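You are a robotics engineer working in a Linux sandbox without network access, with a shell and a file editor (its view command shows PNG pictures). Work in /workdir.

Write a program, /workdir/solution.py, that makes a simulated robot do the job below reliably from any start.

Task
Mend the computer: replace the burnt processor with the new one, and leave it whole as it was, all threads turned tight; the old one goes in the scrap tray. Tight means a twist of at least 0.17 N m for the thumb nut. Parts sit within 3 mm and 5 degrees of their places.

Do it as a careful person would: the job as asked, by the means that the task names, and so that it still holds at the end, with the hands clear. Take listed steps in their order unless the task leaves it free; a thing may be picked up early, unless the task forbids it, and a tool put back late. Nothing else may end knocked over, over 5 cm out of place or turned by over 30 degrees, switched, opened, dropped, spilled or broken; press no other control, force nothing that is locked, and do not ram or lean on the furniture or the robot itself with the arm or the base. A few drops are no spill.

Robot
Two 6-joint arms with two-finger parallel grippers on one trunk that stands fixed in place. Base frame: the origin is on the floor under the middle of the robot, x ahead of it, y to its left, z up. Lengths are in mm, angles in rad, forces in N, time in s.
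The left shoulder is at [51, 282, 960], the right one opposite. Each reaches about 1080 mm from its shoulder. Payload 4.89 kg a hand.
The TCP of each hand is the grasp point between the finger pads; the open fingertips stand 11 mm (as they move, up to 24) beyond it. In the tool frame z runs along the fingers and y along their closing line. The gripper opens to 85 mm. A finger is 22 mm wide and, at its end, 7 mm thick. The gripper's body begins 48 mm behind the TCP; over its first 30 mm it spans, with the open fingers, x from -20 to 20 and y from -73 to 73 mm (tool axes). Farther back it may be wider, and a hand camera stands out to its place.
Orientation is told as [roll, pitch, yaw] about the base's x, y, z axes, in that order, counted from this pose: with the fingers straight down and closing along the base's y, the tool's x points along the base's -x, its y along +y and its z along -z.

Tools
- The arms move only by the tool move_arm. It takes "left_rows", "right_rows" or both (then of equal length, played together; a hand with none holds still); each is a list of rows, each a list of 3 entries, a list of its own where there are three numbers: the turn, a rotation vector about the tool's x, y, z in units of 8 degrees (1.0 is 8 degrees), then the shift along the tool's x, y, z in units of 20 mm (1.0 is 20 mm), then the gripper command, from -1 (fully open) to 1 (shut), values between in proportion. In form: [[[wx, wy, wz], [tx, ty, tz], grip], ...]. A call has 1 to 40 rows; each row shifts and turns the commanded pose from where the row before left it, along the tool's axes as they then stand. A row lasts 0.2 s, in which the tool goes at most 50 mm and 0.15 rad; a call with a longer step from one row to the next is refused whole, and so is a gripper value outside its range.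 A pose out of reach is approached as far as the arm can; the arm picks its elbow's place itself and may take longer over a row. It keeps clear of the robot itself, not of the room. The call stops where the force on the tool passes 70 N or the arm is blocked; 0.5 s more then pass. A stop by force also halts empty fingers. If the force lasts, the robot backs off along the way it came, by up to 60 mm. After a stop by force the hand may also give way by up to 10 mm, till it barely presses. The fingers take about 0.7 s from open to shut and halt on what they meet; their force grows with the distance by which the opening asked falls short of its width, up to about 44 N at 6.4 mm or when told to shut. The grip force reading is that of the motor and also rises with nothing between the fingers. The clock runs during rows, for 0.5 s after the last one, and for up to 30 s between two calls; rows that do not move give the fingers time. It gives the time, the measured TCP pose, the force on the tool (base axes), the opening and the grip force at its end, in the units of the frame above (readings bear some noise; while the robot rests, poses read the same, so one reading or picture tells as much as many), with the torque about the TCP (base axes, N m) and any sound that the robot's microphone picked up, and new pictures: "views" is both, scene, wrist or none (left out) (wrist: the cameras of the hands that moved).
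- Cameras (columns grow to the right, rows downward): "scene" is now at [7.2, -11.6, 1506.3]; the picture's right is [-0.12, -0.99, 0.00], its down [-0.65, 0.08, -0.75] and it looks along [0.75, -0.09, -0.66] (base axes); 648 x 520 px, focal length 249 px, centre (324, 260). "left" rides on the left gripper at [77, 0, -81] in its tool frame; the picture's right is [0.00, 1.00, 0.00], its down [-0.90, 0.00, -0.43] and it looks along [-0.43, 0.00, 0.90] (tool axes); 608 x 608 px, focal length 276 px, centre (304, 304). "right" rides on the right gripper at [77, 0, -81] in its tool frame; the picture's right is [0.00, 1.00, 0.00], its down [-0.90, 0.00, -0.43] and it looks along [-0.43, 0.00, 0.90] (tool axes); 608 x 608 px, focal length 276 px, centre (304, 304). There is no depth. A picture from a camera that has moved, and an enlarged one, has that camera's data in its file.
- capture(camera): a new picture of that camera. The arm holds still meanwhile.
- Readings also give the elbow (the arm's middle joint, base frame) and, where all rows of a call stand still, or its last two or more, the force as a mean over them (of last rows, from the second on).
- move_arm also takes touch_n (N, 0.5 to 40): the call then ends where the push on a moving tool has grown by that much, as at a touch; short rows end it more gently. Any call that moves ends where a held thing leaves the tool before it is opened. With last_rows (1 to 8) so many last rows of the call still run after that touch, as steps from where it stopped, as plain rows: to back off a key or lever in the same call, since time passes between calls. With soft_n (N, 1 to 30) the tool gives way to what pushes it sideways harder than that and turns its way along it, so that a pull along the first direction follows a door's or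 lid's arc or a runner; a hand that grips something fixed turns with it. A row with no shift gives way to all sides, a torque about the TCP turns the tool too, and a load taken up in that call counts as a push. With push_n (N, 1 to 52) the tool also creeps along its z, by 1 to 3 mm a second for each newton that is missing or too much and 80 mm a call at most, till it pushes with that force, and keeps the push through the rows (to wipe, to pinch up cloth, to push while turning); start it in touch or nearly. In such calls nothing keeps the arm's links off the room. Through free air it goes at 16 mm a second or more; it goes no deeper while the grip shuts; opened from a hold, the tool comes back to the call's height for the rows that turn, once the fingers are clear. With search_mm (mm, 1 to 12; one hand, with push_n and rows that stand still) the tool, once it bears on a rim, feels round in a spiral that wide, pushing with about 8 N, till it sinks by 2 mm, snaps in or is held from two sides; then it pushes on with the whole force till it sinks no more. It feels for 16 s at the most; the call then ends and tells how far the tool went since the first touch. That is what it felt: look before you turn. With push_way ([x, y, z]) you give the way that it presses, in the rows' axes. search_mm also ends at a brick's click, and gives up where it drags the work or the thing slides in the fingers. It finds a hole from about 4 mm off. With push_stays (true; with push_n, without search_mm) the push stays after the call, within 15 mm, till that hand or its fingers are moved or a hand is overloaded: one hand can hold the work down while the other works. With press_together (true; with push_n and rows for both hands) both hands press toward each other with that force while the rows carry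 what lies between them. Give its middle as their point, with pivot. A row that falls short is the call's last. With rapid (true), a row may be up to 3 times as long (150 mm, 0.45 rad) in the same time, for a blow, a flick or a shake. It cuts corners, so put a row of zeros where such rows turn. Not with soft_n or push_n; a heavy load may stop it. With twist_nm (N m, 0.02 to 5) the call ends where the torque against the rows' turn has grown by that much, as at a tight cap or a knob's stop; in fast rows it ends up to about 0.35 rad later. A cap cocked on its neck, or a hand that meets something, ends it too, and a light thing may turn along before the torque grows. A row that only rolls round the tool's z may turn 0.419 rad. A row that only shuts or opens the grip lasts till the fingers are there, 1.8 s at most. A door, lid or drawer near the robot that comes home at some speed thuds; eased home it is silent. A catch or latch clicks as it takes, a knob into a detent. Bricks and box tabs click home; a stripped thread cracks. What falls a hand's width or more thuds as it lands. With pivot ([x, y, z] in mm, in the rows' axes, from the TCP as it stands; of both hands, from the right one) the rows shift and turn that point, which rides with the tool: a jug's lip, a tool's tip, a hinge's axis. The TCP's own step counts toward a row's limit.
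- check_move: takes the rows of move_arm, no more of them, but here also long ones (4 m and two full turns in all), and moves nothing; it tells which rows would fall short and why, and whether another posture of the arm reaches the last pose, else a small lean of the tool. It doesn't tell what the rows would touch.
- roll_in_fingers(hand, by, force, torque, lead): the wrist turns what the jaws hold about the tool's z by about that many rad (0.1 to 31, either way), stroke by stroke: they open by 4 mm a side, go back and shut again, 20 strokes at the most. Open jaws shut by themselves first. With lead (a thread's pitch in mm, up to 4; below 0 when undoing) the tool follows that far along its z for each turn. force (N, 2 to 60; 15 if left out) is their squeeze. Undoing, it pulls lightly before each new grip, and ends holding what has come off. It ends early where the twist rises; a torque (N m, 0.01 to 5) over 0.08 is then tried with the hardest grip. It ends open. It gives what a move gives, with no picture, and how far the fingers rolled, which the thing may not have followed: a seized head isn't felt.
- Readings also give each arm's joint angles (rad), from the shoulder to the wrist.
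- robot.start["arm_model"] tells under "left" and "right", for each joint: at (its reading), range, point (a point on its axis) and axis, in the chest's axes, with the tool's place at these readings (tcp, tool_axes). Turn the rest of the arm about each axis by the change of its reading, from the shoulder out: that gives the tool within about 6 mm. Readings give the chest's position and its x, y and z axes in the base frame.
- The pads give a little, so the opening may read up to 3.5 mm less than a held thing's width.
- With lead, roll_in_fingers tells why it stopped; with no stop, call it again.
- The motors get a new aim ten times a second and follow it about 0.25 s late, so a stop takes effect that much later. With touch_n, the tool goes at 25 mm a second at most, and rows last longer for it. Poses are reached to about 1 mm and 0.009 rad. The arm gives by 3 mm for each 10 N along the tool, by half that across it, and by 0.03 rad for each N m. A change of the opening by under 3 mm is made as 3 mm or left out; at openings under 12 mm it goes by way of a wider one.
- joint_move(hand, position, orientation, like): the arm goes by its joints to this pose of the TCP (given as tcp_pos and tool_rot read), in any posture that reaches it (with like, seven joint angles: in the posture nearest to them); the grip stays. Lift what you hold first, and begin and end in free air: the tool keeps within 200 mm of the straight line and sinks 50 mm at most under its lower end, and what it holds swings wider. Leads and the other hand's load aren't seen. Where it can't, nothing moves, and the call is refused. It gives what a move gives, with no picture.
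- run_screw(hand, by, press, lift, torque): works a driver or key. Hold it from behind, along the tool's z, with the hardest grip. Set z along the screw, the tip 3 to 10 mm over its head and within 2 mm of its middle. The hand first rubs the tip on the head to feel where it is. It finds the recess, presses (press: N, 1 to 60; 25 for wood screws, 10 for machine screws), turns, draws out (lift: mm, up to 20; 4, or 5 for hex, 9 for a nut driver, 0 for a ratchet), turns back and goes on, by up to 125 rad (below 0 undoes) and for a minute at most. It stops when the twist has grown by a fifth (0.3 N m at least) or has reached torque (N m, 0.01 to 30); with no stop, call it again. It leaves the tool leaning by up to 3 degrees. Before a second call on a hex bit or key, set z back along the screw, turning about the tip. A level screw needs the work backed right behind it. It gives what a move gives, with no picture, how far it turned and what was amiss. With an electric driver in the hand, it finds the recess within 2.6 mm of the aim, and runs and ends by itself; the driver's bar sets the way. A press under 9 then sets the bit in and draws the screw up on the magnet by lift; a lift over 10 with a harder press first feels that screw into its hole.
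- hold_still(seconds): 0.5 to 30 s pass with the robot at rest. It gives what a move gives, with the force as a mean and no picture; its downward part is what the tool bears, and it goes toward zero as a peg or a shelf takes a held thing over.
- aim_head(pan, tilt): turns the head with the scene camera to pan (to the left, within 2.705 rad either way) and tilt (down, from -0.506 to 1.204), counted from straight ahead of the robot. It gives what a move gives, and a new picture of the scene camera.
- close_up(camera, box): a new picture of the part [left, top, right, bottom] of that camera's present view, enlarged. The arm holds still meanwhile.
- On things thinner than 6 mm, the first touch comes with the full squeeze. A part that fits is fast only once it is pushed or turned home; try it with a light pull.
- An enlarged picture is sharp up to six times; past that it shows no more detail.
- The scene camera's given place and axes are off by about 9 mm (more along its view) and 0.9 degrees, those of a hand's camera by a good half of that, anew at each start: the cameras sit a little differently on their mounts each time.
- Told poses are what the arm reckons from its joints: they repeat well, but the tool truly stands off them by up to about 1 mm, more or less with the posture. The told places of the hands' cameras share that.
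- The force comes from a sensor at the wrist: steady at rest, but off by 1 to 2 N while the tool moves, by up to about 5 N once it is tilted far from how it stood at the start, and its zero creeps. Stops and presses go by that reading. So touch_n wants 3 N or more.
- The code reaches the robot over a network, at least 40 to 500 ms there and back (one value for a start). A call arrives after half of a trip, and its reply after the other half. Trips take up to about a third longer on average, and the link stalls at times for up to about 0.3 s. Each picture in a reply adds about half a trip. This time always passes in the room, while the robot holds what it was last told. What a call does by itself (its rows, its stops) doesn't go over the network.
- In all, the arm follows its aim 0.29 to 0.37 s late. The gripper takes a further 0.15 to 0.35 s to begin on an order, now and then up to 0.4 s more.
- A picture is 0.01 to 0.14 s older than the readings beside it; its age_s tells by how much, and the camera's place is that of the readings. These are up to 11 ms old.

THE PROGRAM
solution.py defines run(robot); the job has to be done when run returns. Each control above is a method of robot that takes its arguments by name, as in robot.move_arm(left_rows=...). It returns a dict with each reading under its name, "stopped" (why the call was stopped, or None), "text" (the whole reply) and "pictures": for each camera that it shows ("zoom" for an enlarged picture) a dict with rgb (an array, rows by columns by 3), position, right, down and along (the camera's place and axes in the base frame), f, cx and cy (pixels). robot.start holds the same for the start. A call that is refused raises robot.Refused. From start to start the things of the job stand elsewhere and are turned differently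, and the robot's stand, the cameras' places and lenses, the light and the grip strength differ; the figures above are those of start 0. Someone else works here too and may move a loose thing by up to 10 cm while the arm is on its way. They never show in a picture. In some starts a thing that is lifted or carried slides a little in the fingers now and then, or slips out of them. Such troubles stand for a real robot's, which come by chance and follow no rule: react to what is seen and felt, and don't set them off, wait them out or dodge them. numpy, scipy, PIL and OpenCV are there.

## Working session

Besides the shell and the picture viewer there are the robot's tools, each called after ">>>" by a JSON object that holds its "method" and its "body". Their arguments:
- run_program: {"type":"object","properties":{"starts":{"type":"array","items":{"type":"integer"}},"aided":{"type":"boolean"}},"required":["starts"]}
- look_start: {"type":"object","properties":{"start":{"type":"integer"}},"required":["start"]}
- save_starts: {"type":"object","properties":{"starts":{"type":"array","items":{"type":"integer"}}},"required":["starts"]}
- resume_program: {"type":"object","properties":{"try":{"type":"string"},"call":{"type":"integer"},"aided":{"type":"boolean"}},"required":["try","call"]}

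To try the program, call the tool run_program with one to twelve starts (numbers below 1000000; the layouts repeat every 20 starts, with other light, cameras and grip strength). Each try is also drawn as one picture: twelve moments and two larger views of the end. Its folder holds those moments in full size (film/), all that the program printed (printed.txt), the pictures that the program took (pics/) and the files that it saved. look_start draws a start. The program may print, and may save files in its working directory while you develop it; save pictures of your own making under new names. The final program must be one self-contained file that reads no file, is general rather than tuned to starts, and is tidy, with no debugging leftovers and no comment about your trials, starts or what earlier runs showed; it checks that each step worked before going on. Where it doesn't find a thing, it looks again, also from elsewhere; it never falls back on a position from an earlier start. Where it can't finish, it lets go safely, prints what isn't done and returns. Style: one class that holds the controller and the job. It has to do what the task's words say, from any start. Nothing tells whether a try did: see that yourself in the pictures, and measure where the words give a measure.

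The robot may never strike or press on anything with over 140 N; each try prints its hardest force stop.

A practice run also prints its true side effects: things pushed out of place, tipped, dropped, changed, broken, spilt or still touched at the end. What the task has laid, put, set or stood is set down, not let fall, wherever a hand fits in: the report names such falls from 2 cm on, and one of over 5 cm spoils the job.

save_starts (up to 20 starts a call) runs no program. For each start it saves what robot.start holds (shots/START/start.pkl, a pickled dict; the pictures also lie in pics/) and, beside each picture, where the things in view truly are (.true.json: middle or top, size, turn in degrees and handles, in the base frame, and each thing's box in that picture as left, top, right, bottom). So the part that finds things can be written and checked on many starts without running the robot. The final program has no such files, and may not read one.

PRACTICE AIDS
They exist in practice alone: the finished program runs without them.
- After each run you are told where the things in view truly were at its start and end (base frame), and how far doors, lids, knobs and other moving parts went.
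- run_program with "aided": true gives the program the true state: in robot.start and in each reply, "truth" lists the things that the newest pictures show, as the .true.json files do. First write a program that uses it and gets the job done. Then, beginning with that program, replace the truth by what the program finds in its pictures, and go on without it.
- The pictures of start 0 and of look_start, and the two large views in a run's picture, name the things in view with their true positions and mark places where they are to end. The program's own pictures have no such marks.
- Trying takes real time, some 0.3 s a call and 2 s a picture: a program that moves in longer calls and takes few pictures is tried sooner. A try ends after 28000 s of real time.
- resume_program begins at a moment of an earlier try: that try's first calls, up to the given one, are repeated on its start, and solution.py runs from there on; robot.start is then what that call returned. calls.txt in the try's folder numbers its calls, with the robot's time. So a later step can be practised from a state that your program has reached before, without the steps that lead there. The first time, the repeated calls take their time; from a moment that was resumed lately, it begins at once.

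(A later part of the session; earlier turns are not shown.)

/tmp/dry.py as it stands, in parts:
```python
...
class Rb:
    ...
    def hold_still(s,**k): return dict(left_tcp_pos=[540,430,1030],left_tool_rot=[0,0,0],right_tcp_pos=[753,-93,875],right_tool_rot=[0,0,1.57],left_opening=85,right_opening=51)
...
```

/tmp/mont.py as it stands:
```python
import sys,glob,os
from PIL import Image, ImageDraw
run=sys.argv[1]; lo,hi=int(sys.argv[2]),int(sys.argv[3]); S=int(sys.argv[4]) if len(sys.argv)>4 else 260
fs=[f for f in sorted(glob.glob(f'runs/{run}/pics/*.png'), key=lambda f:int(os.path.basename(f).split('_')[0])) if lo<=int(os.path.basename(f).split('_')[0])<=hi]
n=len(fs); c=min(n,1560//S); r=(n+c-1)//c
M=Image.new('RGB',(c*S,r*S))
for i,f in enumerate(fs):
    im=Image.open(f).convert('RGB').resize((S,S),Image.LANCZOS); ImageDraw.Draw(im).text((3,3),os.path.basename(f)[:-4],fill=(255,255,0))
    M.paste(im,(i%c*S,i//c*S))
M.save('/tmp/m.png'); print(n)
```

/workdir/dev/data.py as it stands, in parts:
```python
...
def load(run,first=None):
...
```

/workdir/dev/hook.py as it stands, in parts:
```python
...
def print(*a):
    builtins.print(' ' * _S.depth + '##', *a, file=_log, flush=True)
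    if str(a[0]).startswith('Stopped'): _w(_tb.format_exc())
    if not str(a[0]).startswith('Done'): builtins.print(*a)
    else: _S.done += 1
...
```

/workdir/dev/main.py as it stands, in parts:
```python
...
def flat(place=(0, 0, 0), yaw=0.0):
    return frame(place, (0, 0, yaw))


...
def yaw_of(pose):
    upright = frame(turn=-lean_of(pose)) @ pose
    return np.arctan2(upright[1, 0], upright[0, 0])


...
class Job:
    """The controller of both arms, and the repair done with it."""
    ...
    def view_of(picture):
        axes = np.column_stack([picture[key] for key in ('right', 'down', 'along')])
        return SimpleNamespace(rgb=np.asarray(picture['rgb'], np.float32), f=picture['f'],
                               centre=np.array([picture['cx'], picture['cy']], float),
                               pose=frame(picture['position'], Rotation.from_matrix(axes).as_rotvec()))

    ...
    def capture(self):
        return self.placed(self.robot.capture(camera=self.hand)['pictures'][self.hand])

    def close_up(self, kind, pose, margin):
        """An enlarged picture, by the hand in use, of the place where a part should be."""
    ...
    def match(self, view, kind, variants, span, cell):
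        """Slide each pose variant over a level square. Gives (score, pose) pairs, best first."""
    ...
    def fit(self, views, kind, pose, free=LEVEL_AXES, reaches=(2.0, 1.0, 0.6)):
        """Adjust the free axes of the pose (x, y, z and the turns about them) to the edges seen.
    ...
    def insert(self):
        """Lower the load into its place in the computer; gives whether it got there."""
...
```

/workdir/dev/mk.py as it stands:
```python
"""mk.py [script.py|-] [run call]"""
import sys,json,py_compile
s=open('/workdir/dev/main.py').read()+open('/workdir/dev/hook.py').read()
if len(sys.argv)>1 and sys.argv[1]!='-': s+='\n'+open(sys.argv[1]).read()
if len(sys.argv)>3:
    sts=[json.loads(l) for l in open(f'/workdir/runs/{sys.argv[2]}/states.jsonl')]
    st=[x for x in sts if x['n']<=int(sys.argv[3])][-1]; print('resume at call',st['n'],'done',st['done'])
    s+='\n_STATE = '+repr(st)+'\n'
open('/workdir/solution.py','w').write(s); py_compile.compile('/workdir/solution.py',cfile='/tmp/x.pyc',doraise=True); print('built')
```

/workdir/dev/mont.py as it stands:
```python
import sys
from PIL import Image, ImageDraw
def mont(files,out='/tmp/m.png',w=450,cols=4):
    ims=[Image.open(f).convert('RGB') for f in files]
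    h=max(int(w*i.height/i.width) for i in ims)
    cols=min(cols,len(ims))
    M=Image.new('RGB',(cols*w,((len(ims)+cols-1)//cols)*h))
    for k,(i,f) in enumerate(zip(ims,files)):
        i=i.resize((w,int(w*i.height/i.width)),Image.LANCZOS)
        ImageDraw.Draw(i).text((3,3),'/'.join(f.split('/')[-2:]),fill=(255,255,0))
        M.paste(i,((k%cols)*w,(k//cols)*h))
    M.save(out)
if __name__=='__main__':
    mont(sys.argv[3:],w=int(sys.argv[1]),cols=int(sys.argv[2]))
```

View /tmp/m.png

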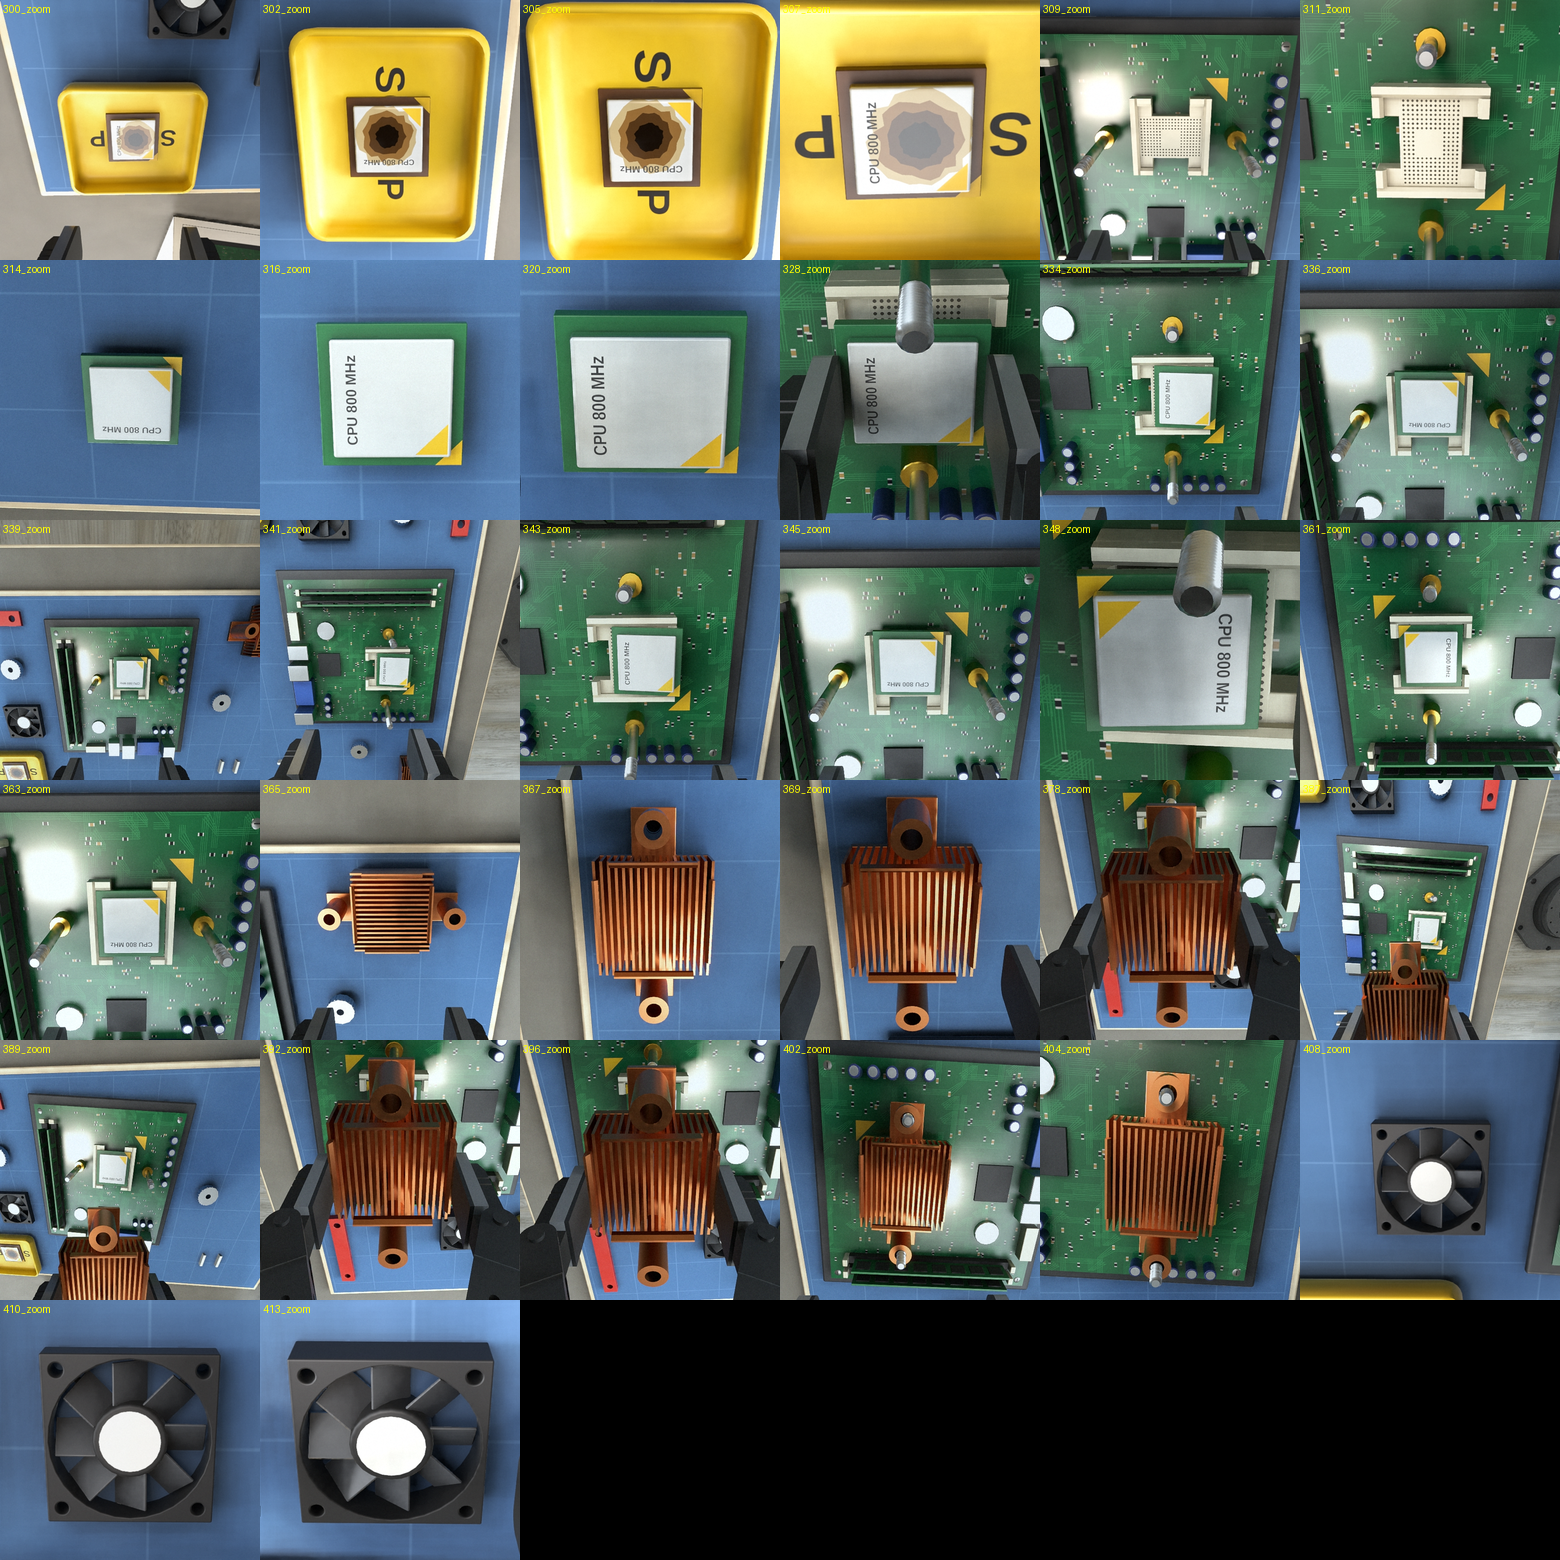

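```bash
cd /workdir && cat > /tmp/map.py <<'E'
import sys,glob,os,json
run=sys.argv[1]; lo,hi=int(sys.argv[2]),int(sys.argv[3])
calls=[l.split() for l in open(f'runs/{run}/calls.txt')]
zs=sorted(glob.glob(f'runs/{run}/pics/*_zoom.png'), key=lambda f:int(os.path.basename(f).split('_')[0]))
k=0;prev=0
for c in calls:
    tag=''
    if c[3]=='close_up': tag=os.path.basename(zs[k]); k+=1
    if lo<=int(c[0])<=hi: print(c[0],c[1],'%.1f'%(float(c[1])-prev),' '.join(c[3:]),tag)
    prev=float(c[1])
E
python3 /tmp/map.py 034_start218 303 380; cat runs/034_start218/pics/348_zoom.json; cat dev/hook.py
```

```text
303 659.1 6.4 move_arm 
304 660.2 1.1 move_arm 
305 660.5 0.3 close_up 348_zoom.png
306 662.3 1.8 move_arm 
307 665.1 2.8 move_arm 
308 666.7 1.6 move_arm 
309 668.2 1.5 move_arm 
310 670.0 1.8 move_arm 
311 671.2 1.2 move_arm 
312 674.5 3.3 move_arm 
313 675.6 1.1 move_arm 
314 677.6 2.0 move_arm 
315 678.9 1.3 move_arm 
316 680.7 1.8 move_arm 
317 680.9 0.2 close_up 361_zoom.png
318 685.6 4.7 move_arm 
319 685.8 0.2 close_up 363_zoom.png
320 690.5 4.7 move_arm 
321 690.8 0.3 close_up 365_zoom.png
322 695.0 4.2 move_arm 
323 695.4 0.4 close_up 367_zoom.png
324 697.5 2.1 move_arm 
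325 697.9 0.4 close_up 369_zoom.png
326 699.7 1.8 move_arm 
327 703.8 4.1 move_arm 
328 706.1 2.3 move_arm 
329 707.5 1.4 move_arm 
330 709.1 1.6 move_arm 
331 711.6 2.5 move_arm 
332 712.8 1.2 move_arm 
333 713.1 0.3 close_up 378_zoom.png
334 714.9 1.8 move_arm 
335 721.0 6.1 move_arm 
336 722.5 1.5 move_arm 
337 740.1 17.6 move_arm 
338 744.1 4.0 move_arm 
339 745.4 1.3 move_arm 
340 751.2 5.8 move_arm 
341 751.5 0.3 close_up 387_zoom.png
342 755.6 4.1 move_arm 
343 755.9 0.3 close_up 389_zoom.png
344 760.4 4.5 move_arm 
345 761.5 1.1 move_arm 
346 761.8 0.3 close_up 392_zoom.png
347 763.6 1.8 move_arm 
348 764.8 1.2 move_arm 
349 766.0 1.2 move_arm 
350 766.3 0.3 close_up 396_zoom.png
351 768.5 2.2 move_arm 
352 775.2 6.7 move_arm 
353 776.8 1.6 move_arm 
354 778.2 1.4 move_arm 
355 780.0 1.8 move_arm 
356 780.2 0.2 close_up 402_zoom.png
357 786.4 6.2 move_arm 
358 786.6 0.2 close_up 404_zoom.png
359 792.0 5.4 move_arm 
360 796.3 4.3 move_arm 
361 796.6 0.3 close_up 408_zoom.png
362 800.5 3.9 move_arm 
363 800.8 0.3 close_up 410_zoom.png
364 803.2 2.4 move_arm 
365 805.0 1.8 move_arm 
366 805.2 0.2 close_up 413_zoom.png
367 807.1 1.9 move_arm 
368 809.5 2.4 move_arm 
369 811.8 2.3 move_arm 
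370 813.2 1.4 move_arm 
371 814.7 1.5 move_arm 
372 817.1 2.4 move_arm 
373 819.3 2.2 move_arm 
374 819.6 0.3 close_up 421_zoom.png
375 821.7 2.1 move_arm 
376 824.0 2.3 move_arm 
377 825.6 1.6 move_arm 
378 826.8 1.2 move_arm 
379 828.6 1.8 move_arm 
380 828.8 0.2 close_up 427_zoom.png
{"position": [755.6, 54.9, 901.5], "right": [0.9964, -0.0081, -0.0843], "down": [0.0277, -0.9096, 0.4146], "along": [-0.0801, -0.4154, -0.9061], "f": 1612.2, "cx": 304.0, "cy": 134.5, "age_s": 0.021}

# ---- development wrapper
import builtins, json as _json, time as _time, traceback as _tb
_log = open('log.txt', 'w'); _views = open('views.jsonl', 'w'); _states = open('states.jsonl', 'w'); _S = SimpleNamespace(done=0, n=0, depth=0, truth=[], org=None, t=0, w0=_time.time())
def print(*a):
    builtins.print(' ' * _S.depth + '##', *a, file=_log, flush=True)
    if str(a[0]).startswith('Stopped'): _w(_tb.format_exc())
    if not str(a[0]).startswith('Done'): builtins.print(*a)
    else: _S.done += 1
def _w(*a): builtins.print(' ' * _S.depth + ' '.join(map(str, a)), file=_log, flush=True)
def _kn(k): return k.name + ('' if k.body[2, 2] > 0.5 else '_over' if k.body[2, 2] < -0.5 else '_side')
def _dump(j):
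    L = lambda a: None if a is None else np.asarray(a).tolist()
    _states.write(_json.dumps(dict(n=_S.n, done=_S.done, org=L(_S.org), hand=j.hand, opening=j.opening, seat=L(j.seat), stands=L(j.stands), **{k: {h: L(v) for h, v in getattr(j, k).items()} for k in ('aim', 'base', 'mount')},
        sight={h: L(v) for h, v in j.sight.items()}, lens={h: (v.f, L(v.centre)) for h, v in j.lens.items()}, things=[([k is t.kind for k in t.kinds].index(True), L(t.pose), L(t.home), bool(t.fallen)) for t in j.things])) + '\n'); _states.flush()
def _restore(robot, st):
    A = lambda a: None if a is None else np.array(a)
    pic = lambda h: dict(rgb=np.zeros((608, 608, 3)), f=st['lens'][h][0], cx=st['lens'][h][1][0], cy=st['lens'][h][1][1], position=[0, 0, 0], right=[1, 0, 0], down=[0, 1, 0], along=[0, 0, 1])
    robot.start = dict(robot.hold_still(seconds=0.5), pictures={h: pic(h) for h in SIDES})
    j = Job(robot); _S.org = A(st['org']); _S.done = st['done']
    j.hand, j.opening, j.seat, j.stands = st['hand'], {h: min(v, 85.0) for h, v in st['opening'].items()}, A(st['seat']), list(A(st['stands']))
    for k in ('base', 'mount') + ('aim',) * ('aim' in st): setattr(j, k, {h: A(v) for h, v in st[k].items()})
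    if 'sight' in st: j.sight = {h: tuple(A(v)) for h, v in st['sight'].items()}
    else:
        def placed(pic):
            v = j.view_of(pic); v.pose = j.where() @ j.mount[j.hand]; return v
        j.placed = placed
    for t, (k, p, h, f) in zip(j.things, st['things']): t.kind, t.pose, t.home, t.fallen = t.kinds[k], A(p), A(h), f
    return j
def _f(x):
    if isinstance(x, np.ndarray) and x.shape == (4, 4):
        l = np.degrees(lean_of(x)); return '[%.1f %.1f %.1f y%.1f l%.1f,%.1f]' % (*x[:3, 3], np.degrees(yaw_of(x)), l[0], l[1])
    if isinstance(x, SimpleNamespace) and hasattr(x, 'support'): return '<%s %s %.2f>' % (_kn(x.kind), _f(x.pose), x.support)
    if isinstance(x, SimpleNamespace) and hasattr(x, 'edges'): return _kn(x)
    if isinstance(x, SimpleNamespace): return getattr(x, 'name', 'v%s' % getattr(x, 'n', ''))
    if callable(x): return x.__name__
    if isinstance(x, (float, np.floating)): return '%.2f' % x
    if isinstance(x, (tuple, list)): return '(' + ','.join(map(_f, x)) + ')' if len(x) < 5 else '(..%d)' % len(x)
    if isinstance(x, np.ndarray): return str(np.round(x, 1).tolist())
    if hasattr(x, '__next__'): return 'gen'
    return str(x)
_TN = {'mainboard': 'mainboard', 'scrap tray': 'scrap tray', 'new processor': 'new proc', 'burnt processor': 'burnt', 'cooler': 'copper', 'fan': 'fan', 'clamp bar': 'bar', 'first nut': 'nut', 'second nut': 'nut'}
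def _tr(thing, pose=None):
    pose = thing.pose if pose is None else pose
    c = [t for t in _S.truth if _TN.get(thing.name, '??') in t['name'] and 'centre' in t]
    if not c or _S.org is None or pose is None: return ''
    t = min(c, key=lambda t: norm(np.array(t['centre']) - _S.org - pose[:3, 3]))
    return 'TRUE[%.1f %.1f %.0f..%.0f y%.0f t%s]' % (*(np.array(t['centre']) - _S.org)[:2], *(np.array(t['foot_top_z']) - 749), t['yaw'] + 90, t['tilt'])
class _Proxy:
    def __init__(s, r):
        s._r = r; s.start = r.start; s.Refused = r.Refused
        for t in r.start.get('truth', []):
            if 'work board' in t['name']: _S.org = np.array([t['centre'][0] + 0.4, t['centre'][1], 749])
    def __getattr__(s, name):
        def call(**k):
            _S.n += 1
            r = getattr(s._r, name)(**k)
            if r.get('pictures'): _S.truth = r.get('truth') or []
            for t in _S.truth:
                if 'work board' in t['name'] and _S.org is None: _S.org = np.array([t['centre'][0] + 0.4, t['centre'][1], 749])
            _S.t = r.get('t', _S.t)
            if name == 'move_arm':
                h = 'left' if 'left_rows' in k else 'right'
                _w('.%d t%.0f %s n%d %s p%s r%s F%s Tz%s o%s %s' % (_S.n, _S.t, h[0], len(k[h + '_rows']), {a: b for a, b in k.items() if 'rows' not in a} or '', r[h + '_tcp_pos'], r[h + '_tool_rot'], r[h + '_ft_force'], r[h + '_wrist_torque'][2], r[h + '_opening'], (r['stopped'] or '')[11:90]))
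                for x in r['text'].split('\n'):
                    if not x.startswith(('left_', 'right_', 't:', 'chest', 'head pan', 'stopped', 'stops so', 'truth')) and 'joints allow' not in x: _w('!! ' + x[:200])
            return r
        return call
def _wrap(name):
    f = getattr(Job, name)
    def g(self, *a, **k):
        quiet = name in ('recognise', 'refine', 'has_colours', 'plan', 'turned_to_mark', 'fix_on_grid', 'capture', 'close_up', 'check_hold', 'confirm', 'find_mat', 'lower')
        if name == 'locate' and self.load is None and self.tray.pose is not None: _dump(self)
        if not quiet: _w('>', name, *map(_f, a))
        _S.depth += 1
        try: r = f(self, *a, **k)
        finally: _S.depth -= 1
        extra = ''
        if name in ('capture', 'close_up'):
            r.n = _S.n
            _views.write(_json.dumps(dict(n=_S.n, what=name, hand=self.hand, kind=_kn(a[0]) if a else None, guess=a[1].tolist() if a else None, pose=r.pose.tolist(), f=r.f, centre=r.centre.tolist(), where=self.where().tolist(), load=self.load and self.load.name, truth=_S.truth, org=None if _S.org is None else _S.org.tolist(), caller=_tb.extract_stack()[-2].name)) + '\n'); _views.flush()
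        if name in ('inspect', 'confirm'): extra = _kn(a[0].kind) + _f(a[0].pose) + _tr(a[0])
        if name == 'check_hold' and self.load: extra = 'hold ' + _f(self.hold) + ' at ' + _f(self.where() @ self.hold) + _tr(self.load, self.where() @ self.hold)
        if name == 'grip' and r: extra = 'hold ' + _f(self.hold)
        if name == 'calibrate': extra = 'base ' + _f(self.base[a[0]]) + ' mount ' + _f(self.mount[a[0]][:3, 3])
        if name == 'fix_on_grid': extra = _f(twist_of(inv(self.where() @ self.mount[self.hand]) @ a[0].pose) * (1, 1, 1, 200, 200, 200))
        if name == 'refine': extra = _f([v for v in a[0]]) + _kn(a[1])
        if name == 'lower': extra = 'at ' + _f(self.where()) + ' goal ' + _f(a[0])
        if name == 'read_socket': extra = _f(self.seat)
        if name == 'has_colours' and (r or a[1].f < 330): return r
        if name == 'calibrate': _w('<', name, len(r), extra); return r
        _w('<', name, _f(r), extra)
        return r
    setattr(Job, name, g)
for _n in 'find_mat calibrate fix_on_grid capture close_up refine has_colours turned_to_mark inspect confirm search locate plan grip pick check_hold hover touch_down feel_in lower put_aside insert unscrew run_down twist_tight read_socket follow_board into_tray turn_up recognise drag neighbours'.split():
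    if hasattr(Job, _n): _wrap(_n)
_STATE, _script = None, None
def run(robot):
    try:
        if _STATE: _S.n = _STATE['n']
        j = _restore(_Proxy(robot), _STATE) if _STATE else Job(_Proxy(robot))
        if _script: _script(j)
        else:
            if _STATE:
                steps = j.steps()[_STATE['done']:]; j.steps = lambda: steps
            j.run()
    except Exception:
        _w(_tb.format_exc()); builtins.print(_tb.format_exc()[-600:])
    _w('END t', _S.t, 'wall', _time.time() - _S.w0)
```

```bash
cd /workdir && python3 dev/mk.py - && tail -3 solution.py
```

```text
built
    except Exception:
        _w(_tb.format_exc()); builtins.print(_tb.format_exc()[-600:])
    _w('END t', _S.t, 'wall', _time.time() - _S.w0)
```

>>> {"method": "run_program", "body": {"starts": [218,216], "aided": true}}

```text
start 218: the program ran to its end; ended at 1144 s after 533 calls; force stops 0; side effects: none; picture: runs/035_start218/film.png
truly, at the start (base frame, mm): new processor middle [905.0, 150.0, 760.0], turned -90.0 degrees; copper cooler middle [755.0, -20.0, 798.0], turned -90.0 degrees; cooler fan middle [755.0, -20.0, 811.0], turned -90.0 degrees; clamp bar middle [755.0, -20.0, 821.0], turned -90.0 degrees; thumb nut middle [755.0, 22.0, 831.0], turned -90.0 degrees; thumb nut middle [755.0, -62.0, 831.0], turned -90.0 degrees; retro scrap top [915.0, -210.0, 753.0], turned -90.0 degrees; scrap tray middle [915.0, -210.0, 760.0], turned -90.0 degrees; computer mainboard middle [780.0, -30.0, 791.0], turned -90.0 degrees
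truly, at the end (base frame, mm): new processor middle [755.0, -19.0, 776.0], turned -90.0 degrees; copper cooler middle [754.0, -20.0, 798.0], turned -91.0 degrees; cooler fan middle [755.0, -20.0, 811.0], turned -91.0 degrees; clamp bar middle [755.0, -19.0, 821.0], turned -90.0 degrees; thumb nut middle [755.0, 22.0, 831.0], turned -126.0 degrees; thumb nut middle [755.0, -62.0, 831.0], turned -127.0 degrees; burnt processor middle [915.0, -209.0, 756.0], turned 180.0 degrees; retro scrap top [915.0, -210.0, 753.0], turned -90.0 degrees

start 216: the program ran to its end; ended at 1133 s after 563 calls; force stops 0; side effects: none; picture: runs/035_start216/film.png
truly, at the start (base frame, mm): new processor middle [905.0, 50.0, 760.0], turned -90.0 degrees; copper cooler middle [755.0, -120.0, 798.0], turned -90.0 degrees; cooler fan middle [755.0, -120.0, 811.0], turned -90.0 degrees; clamp bar middle [755.0, -120.0, 821.0], turned -90.0 degrees; thumb nut middle [755.0, -78.0, 831.0], turned -90.0 degrees; thumb nut middle [755.0, -162.0, 831.0], turned -90.0 degrees; retro scrap top [915.0, -310.0, 753.0], turned -90.0 degrees; computer mainboard middle [780.0, -130.0, 791.0], turned -90.0 degrees; scrap tray middle [915.0, -310.0, 760.0], turned -90.0 degrees; computer work board middle [815.0, -120.0, 748.0], turned -90.0 degrees
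truly, at the end (base frame, mm): new processor middle [755.0, -120.0, 776.0], turned -90.0 degrees; copper cooler middle [756.0, -119.0, 798.0], turned -90.0 degrees; cooler fan middle [755.0, -120.0, 811.0], turned -90.0 degrees; clamp bar middle [755.0, -119.0, 821.0], turned -90.0 degrees; thumb nut middle [756.0, -78.0, 831.0], turned -127.0 degrees; thumb nut middle [755.0, -162.0, 831.0], turned -68.0 degrees; burnt processor middle [914.0, -326.0, 756.0], turned 179.0 degrees; retro scrap top [915.0, -310.0, 753.0], turned -90.0 degrees
The burnt processor has slipped out of the fingers.
The new processor has slipped out of the fingers.
```

```bash
cd /workdir && cat > solution.py <<'E'
def run(robot):
    s = robot.start
    print({k: v for k, v in s.items() if k not in ('pictures', 'text', 'truth', 'arm_model')})
    for cam in ('left', 'right'):
        r = robot.capture(camera=cam)
        for t in r.get('truth') or []:
            print(cam, t['name'], t.get('centre'), t.get('yaw'), t.get('tilt'), t.get('foot_top_z'))
    r = robot.hold_still(seconds=0.5)
    print(r['text'])
E
```

```text
(no output)
```

>>> {"method": "resume_program", "body": {"try": "034_start218", "call": 308, "aided": true}}

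```text
start 218: the program ran to its end; ended at 669 s after 3 calls; force stops 0; side effects: retro frame is still touched; retro cpu is still touched; picture: runs/036_start218/film.png
truly, at the start (base frame, mm): new processor middle [905.0, 150.0, 760.0], turned -90.0 degrees; copper cooler middle [755.0, -20.0, 798.0], turned -90.0 degrees; cooler fan middle [755.0, -20.0, 811.0], turned -90.0 degrees; clamp bar middle [755.0, -20.0, 821.0], turned -90.0 degrees; thumb nut middle [755.0, 22.0, 831.0], turned -90.0 degrees; thumb nut middle [755.0, -62.0, 831.0], turned -90.0 degrees; retro scrap top [915.0, -210.0, 753.0], turned -90.0 degrees; scrap tray middle [915.0, -210.0, 760.0], turned -90.0 degrees; computer mainboard middle [780.0, -30.0, 791.0], turned -90.0 degrees
truly, at the end (base frame, mm): new processor middle [748.0, -20.0, 779.0], turned -90.0 degrees; copper cooler middle [700.0, 156.0, 768.0], turned -90.0 degrees; cooler fan middle [820.0, -176.0, 755.0], turned -90.0 degrees; clamp bar middle [685.0, -205.0, 752.0], turned -90.0 degrees; thumb nut middle [790.0, 110.0, 756.0], turned -145.0 degrees; thumb nut middle [744.0, -175.0, 756.0], turned 177.0 degrees; burnt processor middle [914.0, -210.0, 756.0], turned -179.0 degrees; retro scrap top [915.0, -210.0, 753.0], turned -90.0 degrees; computer mainboard middle [780.0, -30.0, 791.0], turned -90.0 degrees; computer work board middle [815.0, -20.0, 748.0], turned -90.0 degrees; scrap tray middle [915.0, -210.0, 760.0], turned -90.0 degrees; computer leaflet middle [1144.0, 17.0, 873.0], turned -102.0 degrees
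 angles': [-0.305, -0.038, 0.0, 1.906, 1.871, 1.567, -0.302], 'right_elbow': [46.0, -408.1, 1384.9], "left joints allow a turn about the tool's z of": [1.745, -4.189], 'chest position': [-0.1, 0.1, 960.0], 'chest axes': [[1.0, 0.0, 0.0001], [0.0, 1.0, 0.0], [-0.0001, 0.0, 1.0]], 'head pan, tilt': [-0.002, 0.752]}
left new processor [748.0, -20.0, 779.0] -90.0 6 [774.0, 784.0]
left copper cooler [700.0, 156.0, 768.0] -90.0 0 [749.0, 787.0]
left cooler fan [820.0, -176.0, 755.0] -90.0 0 [749.0, 761.0]
left clamp bar [685.0, -205.0, 752.0] -90.0 0 [749.0, 755.0]
left thumb nut [790.0, 110.0, 756.0] -145.0 0 [749.0, 764.0]
left thumb nut [744.0, -175.0, 756.0] 177.0 0 [749.0, 764.0]
left retro scrap None -90.0 None None
left computer mainboard [780.0, -30.0, 791.0] -90.0 0 [749.0, 834.0]
left computer work board [815.0, -20.0, 748.0] -90.0 0 [740.0, 757.0]
left scrap tray [915.0, -210.0, 760.0] -90.0 0 [749.0, 771.0]
left computer leaflet [1144.0, 17.0, 873.0] -102.0 0 [740.0, 1005.0]
right new processor [748.0, -20.0, 779.0] -90.0 6 [774.0, 784.0]
right copper cooler [700.0, 156.0, 768.0] -90.0 0 [749.0, 787.0]
right cooler fan [820.0, -176.0, 755.0] -90.0 0 [749.0, 761.0]
right clamp bar [685.0, -205.0, 752.0] -90.0 0 [749.0, 755.0]
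right thumb nut [790.0, 110.0, 756.0] -145.0 0 [749.0, 764.0]
right thumb nut [744.0, -175.0, 756.0] 177.0 0 [749.0, 764.0]
right retro scrap None -90.0 None None
right computer mainboard [780.0, -30.0, 791.0] -90.0 0 [749.0, 834.0]
right computer work board [815.0, -20.0, 748.0] -90.0 0 [740.0, 757.0]
right scrap tray [915.0, -210.0, 760.0] -90.0 0 [749.0, 771.0]
right computer leaflet [1144.0, 17.0, 873.0] -102.0 0 [740.0, 1005.0]
t: 668.8
left_tcp_pos: [749.1, -20.7, 797.2]
left_tool_rot: [-0.077, 0.014, -1.579]
left_ft_force: [1.5, 0.8, 3.7]
left_mean force: [1.52, 0.72, 3.85]
left_wrist_torque: [-0.11, -0.09, 0.03]
left_opening: 40.0
left_grip_force: 40.2
left_joint angles: [0.4, 1.007, 0.0, 0.932, 1.862, 1.553, -1.182]
left_elbow: [388.0, 273.9, 1187.0]
right_tcp_pos: [538.5, -429.2, 1028.4]
right_tool_rot: [0.002, -0.003, -0.002]
right_ft_force: [-0.1, 1.3, 0.1]
right_mean force: [-0.1, 1.21, -0.13]
right_wrist_torque: [-0.18, -0.01, -0.03]
right_opening: 50.7
right_grip_force: 0.0
right_joint angles: [-0.305, -0.038, 0.0, 1.906, 1.871, 1.567, -0.302]
right_elbow: [46.0, -408.1, 1384.9]
chest position: [-0.1, 0.1, 960.0]
chest axes: [[1.0, 0.0, 0.0001], [0.0, 1.0, 0.0], [-0.0001, 0.0, 1.0]]
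head pan, tilt: [-0.002, 0.752]
```

```bash
cd /workdir && cp dev/main.py solution.py && export OMP_NUM_THREADS=1 && cat > /tmp/yaw.py <<'E'
import sys, json; sys.path.insert(0,'/workdir/dev')
import numpy as np, main as M
from PIL import Image
j=M.Job.__new__(M.Job)
run='034_start218'
for n in (309,311,334,336,339,341,343,345,361,363,387,389,402,404):
    p=json.load(open(f'runs/{run}/pics/{n:03d}_zoom.json')); p['rgb']=np.array(Image.open(f'runs/{run}/pics/{n:03d}_zoom.png').convert('RGB'))
    v=j.view_of(p); v.pose=M.flat((-815,20,-749))@v.pose
    out=[]
    for kind in (M.SOCKET,M.BOARD):
        vs=[M.flat((-60,0,0),y) for y in np.arange(-0.12,0.121,0.02)]
        s,pose=j.match(v,kind,vs,12,0.7)[0]
        pose,sup=j.fit([v],kind,pose)
        out.append('%s (%.1f %.1f) yaw %.1f sup %.2f'%(kind.name,*pose[:2,3],np.degrees(M.yaw_of(pose)),sup))
    print(n,*out,sep='  ')
E
python3 /tmp/yaw.py; python3 /tmp/map.py 034_start218 268 292
```

```text
309  socket (-58.7 -0.3) yaw -0.6 sup 0.51  board (-61.1 -0.3) yaw -0.3 sup 0.47
311  socket (-55.1 2.5) yaw -0.5 sup 0.47  board (-59.4 4.1) yaw -0.5 sup 0.08
334  socket (-60.5 2.3) yaw 0.4 sup 0.53  board (-62.3 0.0) yaw 1.9 sup 0.47
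336  socket (-60.7 -1.8) yaw -0.1 sup 0.52  board (-60.8 -4.7) yaw 3.6 sup 0.23
339  socket (-58.4 -1.7) yaw 0.6 sup 0.80  board (-58.6 1.3) yaw -1.5 sup 0.49
341  socket (-59.5 1.1) yaw 0.4 sup 0.75  board (-61.6 3.4) yaw 0.2 sup 0.58
343  socket (-61.1 2.9) yaw 0.5 sup 0.55  board (-58.0 -0.7) yaw 0.3 sup 0.48
345  socket (-60.6 -0.2) yaw 0.4 sup 0.52  board (-62.5 -5.1) yaw 3.8 sup 0.29
361  socket (-61.2 -1.0) yaw 0.1 sup 0.67  board (-64.3 -3.7) yaw 2.0 sup 0.40
363  socket (-60.0 -2.1) yaw -0.0 sup 0.49  board (-62.6 -5.4) yaw 3.9 sup 0.27
387  socket (-59.6 4.6) yaw -2.6 sup 0.82  board (-57.9 6.9) yaw -3.3 sup 0.59
389  socket (-57.9 0.4) yaw -3.2 sup 0.88  board (-56.6 2.8) yaw -3.3 sup 0.54
402  socket (-64.5 -3.3) yaw -3.7 sup 0.57  board (-60.7 -1.9) yaw -3.2 sup 0.60
404  socket (-62.6 7.3) yaw -3.5 sup 0.45  board (-58.5 6.0) yaw -3.2 sup 0.39
268 587.0 0.3 close_up 309_zoom.png
269 590.6 3.6 move_arm 
270 590.9 0.3 close_up 311_zoom.png
271 596.1 5.2 move_arm 
272 600.7 4.6 move_arm 
273 601.0 0.3 close_up 314_zoom.png
274 605.0 4.0 move_arm 
275 605.3 0.3 close_up 316_zoom.png
276 607.6 2.3 move_arm 
277 609.4 1.8 move_arm 
278 609.6 0.2 close_up 320_zoom.png
279 611.4 1.8 move_arm 
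280 614.0 2.6 move_arm 
281 615.8 1.8 move_arm 
282 617.1 1.3 move_arm 
283 618.6 1.5 move_arm 
284 621.3 2.7 move_arm 
285 624.7 3.4 move_arm 
286 625.0 0.3 close_up 328_zoom.png
287 626.4 1.4 move_arm 
288 627.6 1.2 move_arm 
289 629.4 1.8 move_arm 
290 630.6 1.2 move_arm 
291 632.4 1.8 move_arm 
292 632.6 0.2 close_up 334_zoom.png
```

```bash
cd /workdir && cat > /tmp/left.py <<'E'
import glob,re,collections
import numpy as np
D=collections.defaultdict(list)
for f in sorted(glob.glob('runs/0[23]*/log.txt')):
    run=f.split('/')[1]
    if run<'024': continue
    L=open(f).read().split('\n'); load=None; ins=False
    for i,l in enumerate(L):
        s=l.strip()
        m=re.match(r'> grip (.*?) (left|right) ',s)
        if m: load=m.group(1)
        if s.startswith('> insert'): ins=True
        if s.startswith('< insert'): ins=False
        if ins and s.startswith('< touch_down'):
            v=float(s.split()[2]); D[load.replace('first ','').replace('second ','')].append(v); last=v
        if s.startswith('< feel_in'):
            msg=[x.strip() for x in L[i-4:i] if '!!' in x or "search_mm" in x]
            print(run,load,'left',last,'->',s.split()[2],' | '.join(x[-170:] for x in msg[-1:]))
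for k,v in D.items():
    v=np.array(v); v=v[np.isfinite(v)]; print(k,len(v),np.round(np.percentile(v,[0,5,25,50,75,95,100]),1), np.round(np.sort(v)[-8:],1))
E
python3 /tmp/left.py
```

```text
025_start22 cooler left 21.61 -> 0.11 !! the left tool went since the first touch: [-0.8, -1.3, 0.0]
026_start25 new processor left 6.39 -> -0.51 !! the left tool went since the first touch: [-0.9, -0.5, -6.6]
026_start37 new processor left 6.22 -> 0.13 !! the left tool went since the first touch: [-0.5, -0.6, -5.9]
028_start102 new processor left 4.95 -> -0.25 !! the left tool went since the first touch: [-0.5, 1.0, -5.2]
028_start105 second nut left 8.69 -> 5.19 !! the left tool went since the first touch: [-1.5, -0.3, -0.5]
028_start113 first nut left 8.45 -> 5.65 !! the left tool went since the first touch: [-0.9, 0.4, 0.1]
028_start114 first nut left 8.67 -> 5.68 !! the left tool went since the first touch: [-0.8, -0.1, -2.8]
030_start41 first nut left 8.42 -> 5.02 !! the left tool went since the first touch: [-0.9, 0.5, -0.4]
030_start43 second nut left 8.69 -> 5.49 !! the right tool went since the first touch: [-0.4, -0.6, -3.0]
030_start45 new processor left 6.86 -> 0.17 !! the left tool went since the first touch: [0.0, 0.8, -6.4]
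031_start60 first nut left 8.55 -> 5.46 !! the right tool went since the first touch: [-0.2, -0.1, -2.9]
031_start66 second nut left 8.69 -> 5.98 !! the right tool went since the first touch: [-0.7, 0.1, 0.1]
032_start40 second nut left 8.17 -> 4.97 !! the right tool went since the first touch: [-0.5, 0.2, -3.1]
032_start63 second nut left 8.06 -> 5.26 !! the right tool went since the first touch: [-0.2, 0.6, 0.0]
032_start64 first nut left 8.07 -> 5.67 !! the left tool went since the first touch: [-0.9, -0.5, 0.1]
032_start73 new processor left 6.2 -> -0.20 !! the left tool went since the first touch: [-0.1, -0.7, -6.1]
new processor 61 [-1.  -0.7 -0.4 -0.2  0.3  6.2  6.9] [1.5 2.8 3.  5.  6.2 6.2 6.4 6.9]
cooler 60 [-0.2 -0.1  0.1  0.3  0.4  0.7 21.6] [ 0.6  0.6  0.6  0.7  0.7  0.7  0.7 21.6]
fan 58 [-0.6 -0.5 -0.3 -0.1  0.1  0.6  0.7] [0.4 0.4 0.5 0.5 0.6 0.7 0.7 0.7]
clamp bar 58 [-0.9 -0.5 -0.3 -0.2  0.1  0.3  0.8] [0.2 0.2 0.2 0.2 0.3 0.5 0.6 0.8]
nut 113 [2.1 5.3 5.7 5.9 6.1 8.4 8.7] [8.2 8.4 8.4 8.6 8.7 8.7 8.7 8.7]
```

```bash
cd /workdir && cat > solution.py <<'E'
def run(robot):
    s = robot.start
    print(s['text'][:900])
    for cam in ('left',):
        r = robot.capture(camera=cam)
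        for t in r.get('truth') or []:
            print(cam, t['name'], t.get('centre'), t.get('yaw'), t.get('tilt'), t.get('foot_top_z'))
    robot.close_up(camera='left', box=[150, 150, 450, 450])
    r = robot.move_arm(left_rows=[[[0, 0, 0], [0, 0, 0], -0.6]] * 3)
    r = robot.capture(camera='left')
    for t in r.get('truth') or []:
        print('opened', t['name'], t.get('centre'), t.get('yaw'), t.get('tilt'), t.get('foot_top_z'))
E
```

```text
(no output)
```

>>> {"method": "resume_program", "body": {"try": "034_start218", "call": 336, "aided": true}}

```text
start 218: the program ran to its end; ended at 726 s after 4 calls; force stops 0; side effects: none; picture: runs/037_start218/film.png
truly, at the start (base frame, mm): new processor middle [905.0, 150.0, 760.0], turned -90.0 degrees; copper cooler middle [755.0, -20.0, 798.0], turned -90.0 degrees; cooler fan middle [755.0, -20.0, 811.0], turned -90.0 degrees; clamp bar middle [755.0, -20.0, 821.0], turned -90.0 degrees; thumb nut middle [755.0, 22.0, 831.0], turned -90.0 degrees; thumb nut middle [755.0, -62.0, 831.0], turned -90.0 degrees; retro scrap top [915.0, -210.0, 753.0], turned -90.0 degrees; scrap tray middle [915.0, -210.0, 760.0], turned -90.0 degrees; computer mainboard middle [780.0, -30.0, 791.0], turned -90.0 degrees
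truly, at the end (base frame, mm): copper cooler middle [755.0, -19.0, 798.0], turned -90.0 degrees; cooler fan middle [820.0, -176.0, 755.0], turned -90.0 degrees; clamp bar middle [685.0, -205.0, 752.0], turned -90.0 degrees; thumb nut middle [790.0, 110.0, 756.0], turned -145.0 degrees; thumb nut middle [744.0, -175.0, 756.0], turned 177.0 degrees; burnt processor middle [914.0, -210.0, 756.0], turned -179.0 degrees; retro scrap top [915.0, -210.0, 753.0], turned -90.0 degrees; computer mainboard middle [780.0, -30.0, 791.0], turned -90.0 degrees; computer work board middle [815.0, -20.0, 748.0], turned -90.0 degrees; scrap tray middle [915.0, -210.0, 760.0], turned -90.0 degrees; computer leaflet middle [1144.0, 17.0, 873.0], turned -102.0 degrees
t: 722.6
left_tcp_pos: [754.6, -20.4, 810.0]
left_tool_rot: [0.0, 0.0, -1.562]
left_ft_force: [-0.4, -0.2, -0.6]
left_wrist_torque: [-0.09, -0.03, 0.02]
left_opening: 55.9
left_grip_force: 41.3
left_joint angles: [0.401, 0.965, 0.0, 0.998, 1.963, 1.571, -1.162]
left_elbow: [379.0, 277.1, 1202.0]
right_tcp_pos: [538.6, -429.4, 1028.4]
right_tool_rot: [0.002, -0.003, -0.002]
right_ft_force: [0.2, 1.8, -0.2]
right_wrist_torque: [-0.25, 0.05, -0.02]
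right_opening: 50.7
right_grip_force: 0.1
right_joint angles: [-0.305, -0.038, 0.0, 1.906, 1.871, 1.567, -0.302]
right_elbow: [45.9, -408.0, 1385.0]
left joints allow a turn about the tool's z of: [1.745, -4.189]
chest position: [-0.0, 0.1, 960.0]
chest axes: [[1.0, 0.0, 0.0], [0.0, 1.0, 0.0], [0.0, 0.0, 1.0]]
head pan, tilt: [-0.002, 0.752]
stopped in row 3 (left hand): the force on the tool changed by as much as was asked; the commanded pose no
left new processor [755.0, -20.0, 776.0] -90.0 0 [773.0, 779.0]
left copper cooler [755.0, -19.0, 798.0] -90.0 0 [779.0, 818.0]
left cooler fan [820.0, -176.0, 755.0] -90.0 0 [749.0, 761.0]
left clamp bar [685.0, -205.0, 752.0] -90.0 0 [749.0, 755.0]
left thumb nut [790.0, 110.0, 756.0] -145.0 0 [749.0, 764.0]
left thumb nut [744.0, -175.0, 756.0] 177.0 0 [749.0, 764.0]
left burnt processor [914.0, -210.0, 756.0] -179.0 0 [753.0, 759.0]
left retro scrap None -90.0 None None
left computer mainboard [780.0, -30.0, 791.0] -90.0 0 [749.0, 834.0]
left computer work board [815.0, -20.0, 748.0] -90.0 0 [740.0, 757.0]
left scrap tray [915.0, -210.0, 760.0] -90.0 0 [749.0, 771.0]
left computer leaflet [1144.0, 17.0, 873.0] -102.0 0 [740.0, 1005.0]
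opened new processor [755.0, -20.0, 776.0] -90.0 0 [773.0, 779.0]
opened copper cooler [755.0, -19.0, 798.0] -90.0 0 [779.0, 818.0]
opened cooler fan [820.0, -176.0, 755.0] -90.0 0 [749.0, 761.0]
opened clamp bar [685.0, -205.0, 752.0] -90.0 0 [749.0, 755.0]
opened thumb nut [790.0, 110.0, 756.0] -145.0 0 [749.0, 764.0]
opened thumb nut [744.0, -175.0, 756.0] 177.0 0 [749.0, 764.0]
opened burnt processor [914.0, -210.0, 756.0] -179.0 0 [753.0, 759.0]
opened retro scrap None -90.0 None None
opened computer mainboard [780.0, -30.0, 791.0] -90.0 0 [749.0, 834.0]
opened computer work board [815.0, -20.0, 748.0] -90.0 0 [740.0, 757.0]
opened scrap tray [915.0, -210.0, 760.0] -90.0 0 [749.0, 771.0]
opened computer leaflet [1144.0, 17.0, 873.0] -102.0 0 [740.0, 1005.0]
```

```bash
cd /workdir && cp dev/main.py solution.py && python3 /tmp/mont.py 033_start205 410 900 195 && python3 /tmp/map.py 033_start205 380 671 | awk '{printf "%s:%s%s ", $1,$3,($5?"["$5"]":"")}' | sed 's/_zoom.png//g'
```

```text
41
380:1.4 381:1.8 382:1.1 383:6.7 384:0.8 385:3.8 386:1.5 387:0.8 388:1.2 389:0.9 390:3.4 391:1.2 392:4.3 393:2.0 394:0.8 395:3.7 396:1.4 397:5.1 398:2.2 399:0.9 400:3.4 401:1.4 402:4.3 403:2.0 404:0.9 405:3.4 406:1.2 407:4.7 408:2.0 409:0.8 410:3.5 411:1.2 412:4.0 413:1.5 414:0.8 415:3.4 416:1.3 417:3.6 418:1.2 419:1.1 420:1.4 421:0.1[469] 422:3.3 423:0.1[471] 424:1.5 425:0.2[473] 426:3.5 427:0.0[475] 428:1.7 429:0.1[477] 430:3.2 431:0.1[479] 432:2.2 433:0.0[481] 434:3.3 435:0.1[483] 436:2.2 437:1.5 438:0.0[486] 439:1.3 440:2.5 441:1.2 442:1.0 443:1.1 444:2.2 445:0.8 446:0.1[494] 447:1.5 448:1.8 449:1.2 450:5.3 451:0.9 452:3.9 453:1.4 454:0.8 455:1.1 456:0.8 457:3.4 458:1.3 459:4.6 460:2.1 461:0.8 462:3.4 463:1.4 464:4.3 465:2.1 466:0.8 467:3.4 468:1.2 469:4.3 470:2.0 471:0.9 472:3.5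 473:1.4 474:3.5 475:1.2 476:0.8 477:3.6 478:1.3 479:3.4 480:1.2 481:0.9 482:3.4 483:1.4 484:3.0 485:1.2 486:1.1 487:1.5 488:0.0[538] 489:3.3 490:0.1[540] 491:1.5 492:0.1[542] 493:3.5 494:0.0[544] 495:1.7 496:0.1[546] 497:3.3 498:0.1[548] 499:5.4 500:0.1[551] 501:1.3 502:2.7 503:1.2 504:0.8 505:0.9 506:1.3 507:1.1 508:1.8 509:0.0[560] 510:3.5 511:0.1[562] 512:1.4 513:0.1[564] 514:3.4 515:0.1[566] 516:1.7 517:0.1[568] 518:3.3 519:0.0[570] 520:6.3 521:0.1[572] 522:1.3 523:2.4 524:1.3 525:3.4 526:1.3 527:0.8 528:3.4 529:1.6 530:3.5 531:1.2 532:0.8 533:3.7 534:1.4 535:3.4 536:1.2 537:0.9 538:3.4 539:1.2 540:3.5 541:1.5 542:0.8 543:1.3 544:0.8 545:3.4 546:1.3 547:3.4 548:1.6 549:0.8 550:1.3 551:0.8 552:3.4 553:1.2 554:3.5 555:1.5 556:0.8 557:1.3 558:0.8 559:3.4 560:1.3 561:3.4 562:1.4 563:1.3 564:0.8 565:0.8 566:0.8 567:0.1[620] 568:1.4 569:1.9 570:1.2 571:7.1 572:0.9 573:3.6 574:1.6 575:0.8 576:1.2 577:0.8 578:3.5 579:1.4 580:3.4 581:1.3 582:0.8 583:3.4 584:1.5 585:3.4 586:1.2 587:0.9 588:3.4 589:1.2 590:3.5 591:1.2 592:0.8 593:3.4 594:1.3 595:3.4 596:1.7 597:0.8 598:3.4 599:1.4 600:4.3 601:2.1 602:0.8 603:3.4 604:1.4 605:3.5 606:1.3 607:1.1 608:1.4 609:0.1[663] 610:3.4 611:0.1[665] 612:1.9 613:0.1[667] 614:3.2 615:0.1[669] 616:2.5 617:0.1[671] 618:1.3 619:2.4 620:1.4 621:1.3 622:1.0 623:1.3 624:0.9 625:0.8 626:0.9 627:0.8 628:0.9 629:0.8 630:0.8 631:0.8 632:0.9 633:0.8 634:0.8 635:1.3 636:1.1 637:1.4 638:0.1[693] 639:3.3 640:0.0[695] 641:4.7 642:0.1[697] 643:1.3 644:2.5 645:1.2 646:1.4 647:1.1 648:1.4 649:0.8 650:0.9 651:0.8 652:0.8 653:0.9 654:0.8 655:0.8 656:0.9 657:0.8 658:0.8 659:0.9 660:1.2 661:1.1 662:4.2 663:4.5 664:0.1[719] 665:5.6 666:0.1[721] 667:1.8 668:0.0[723] 669:5.6 670:0.1[726] 671:5.2 
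```

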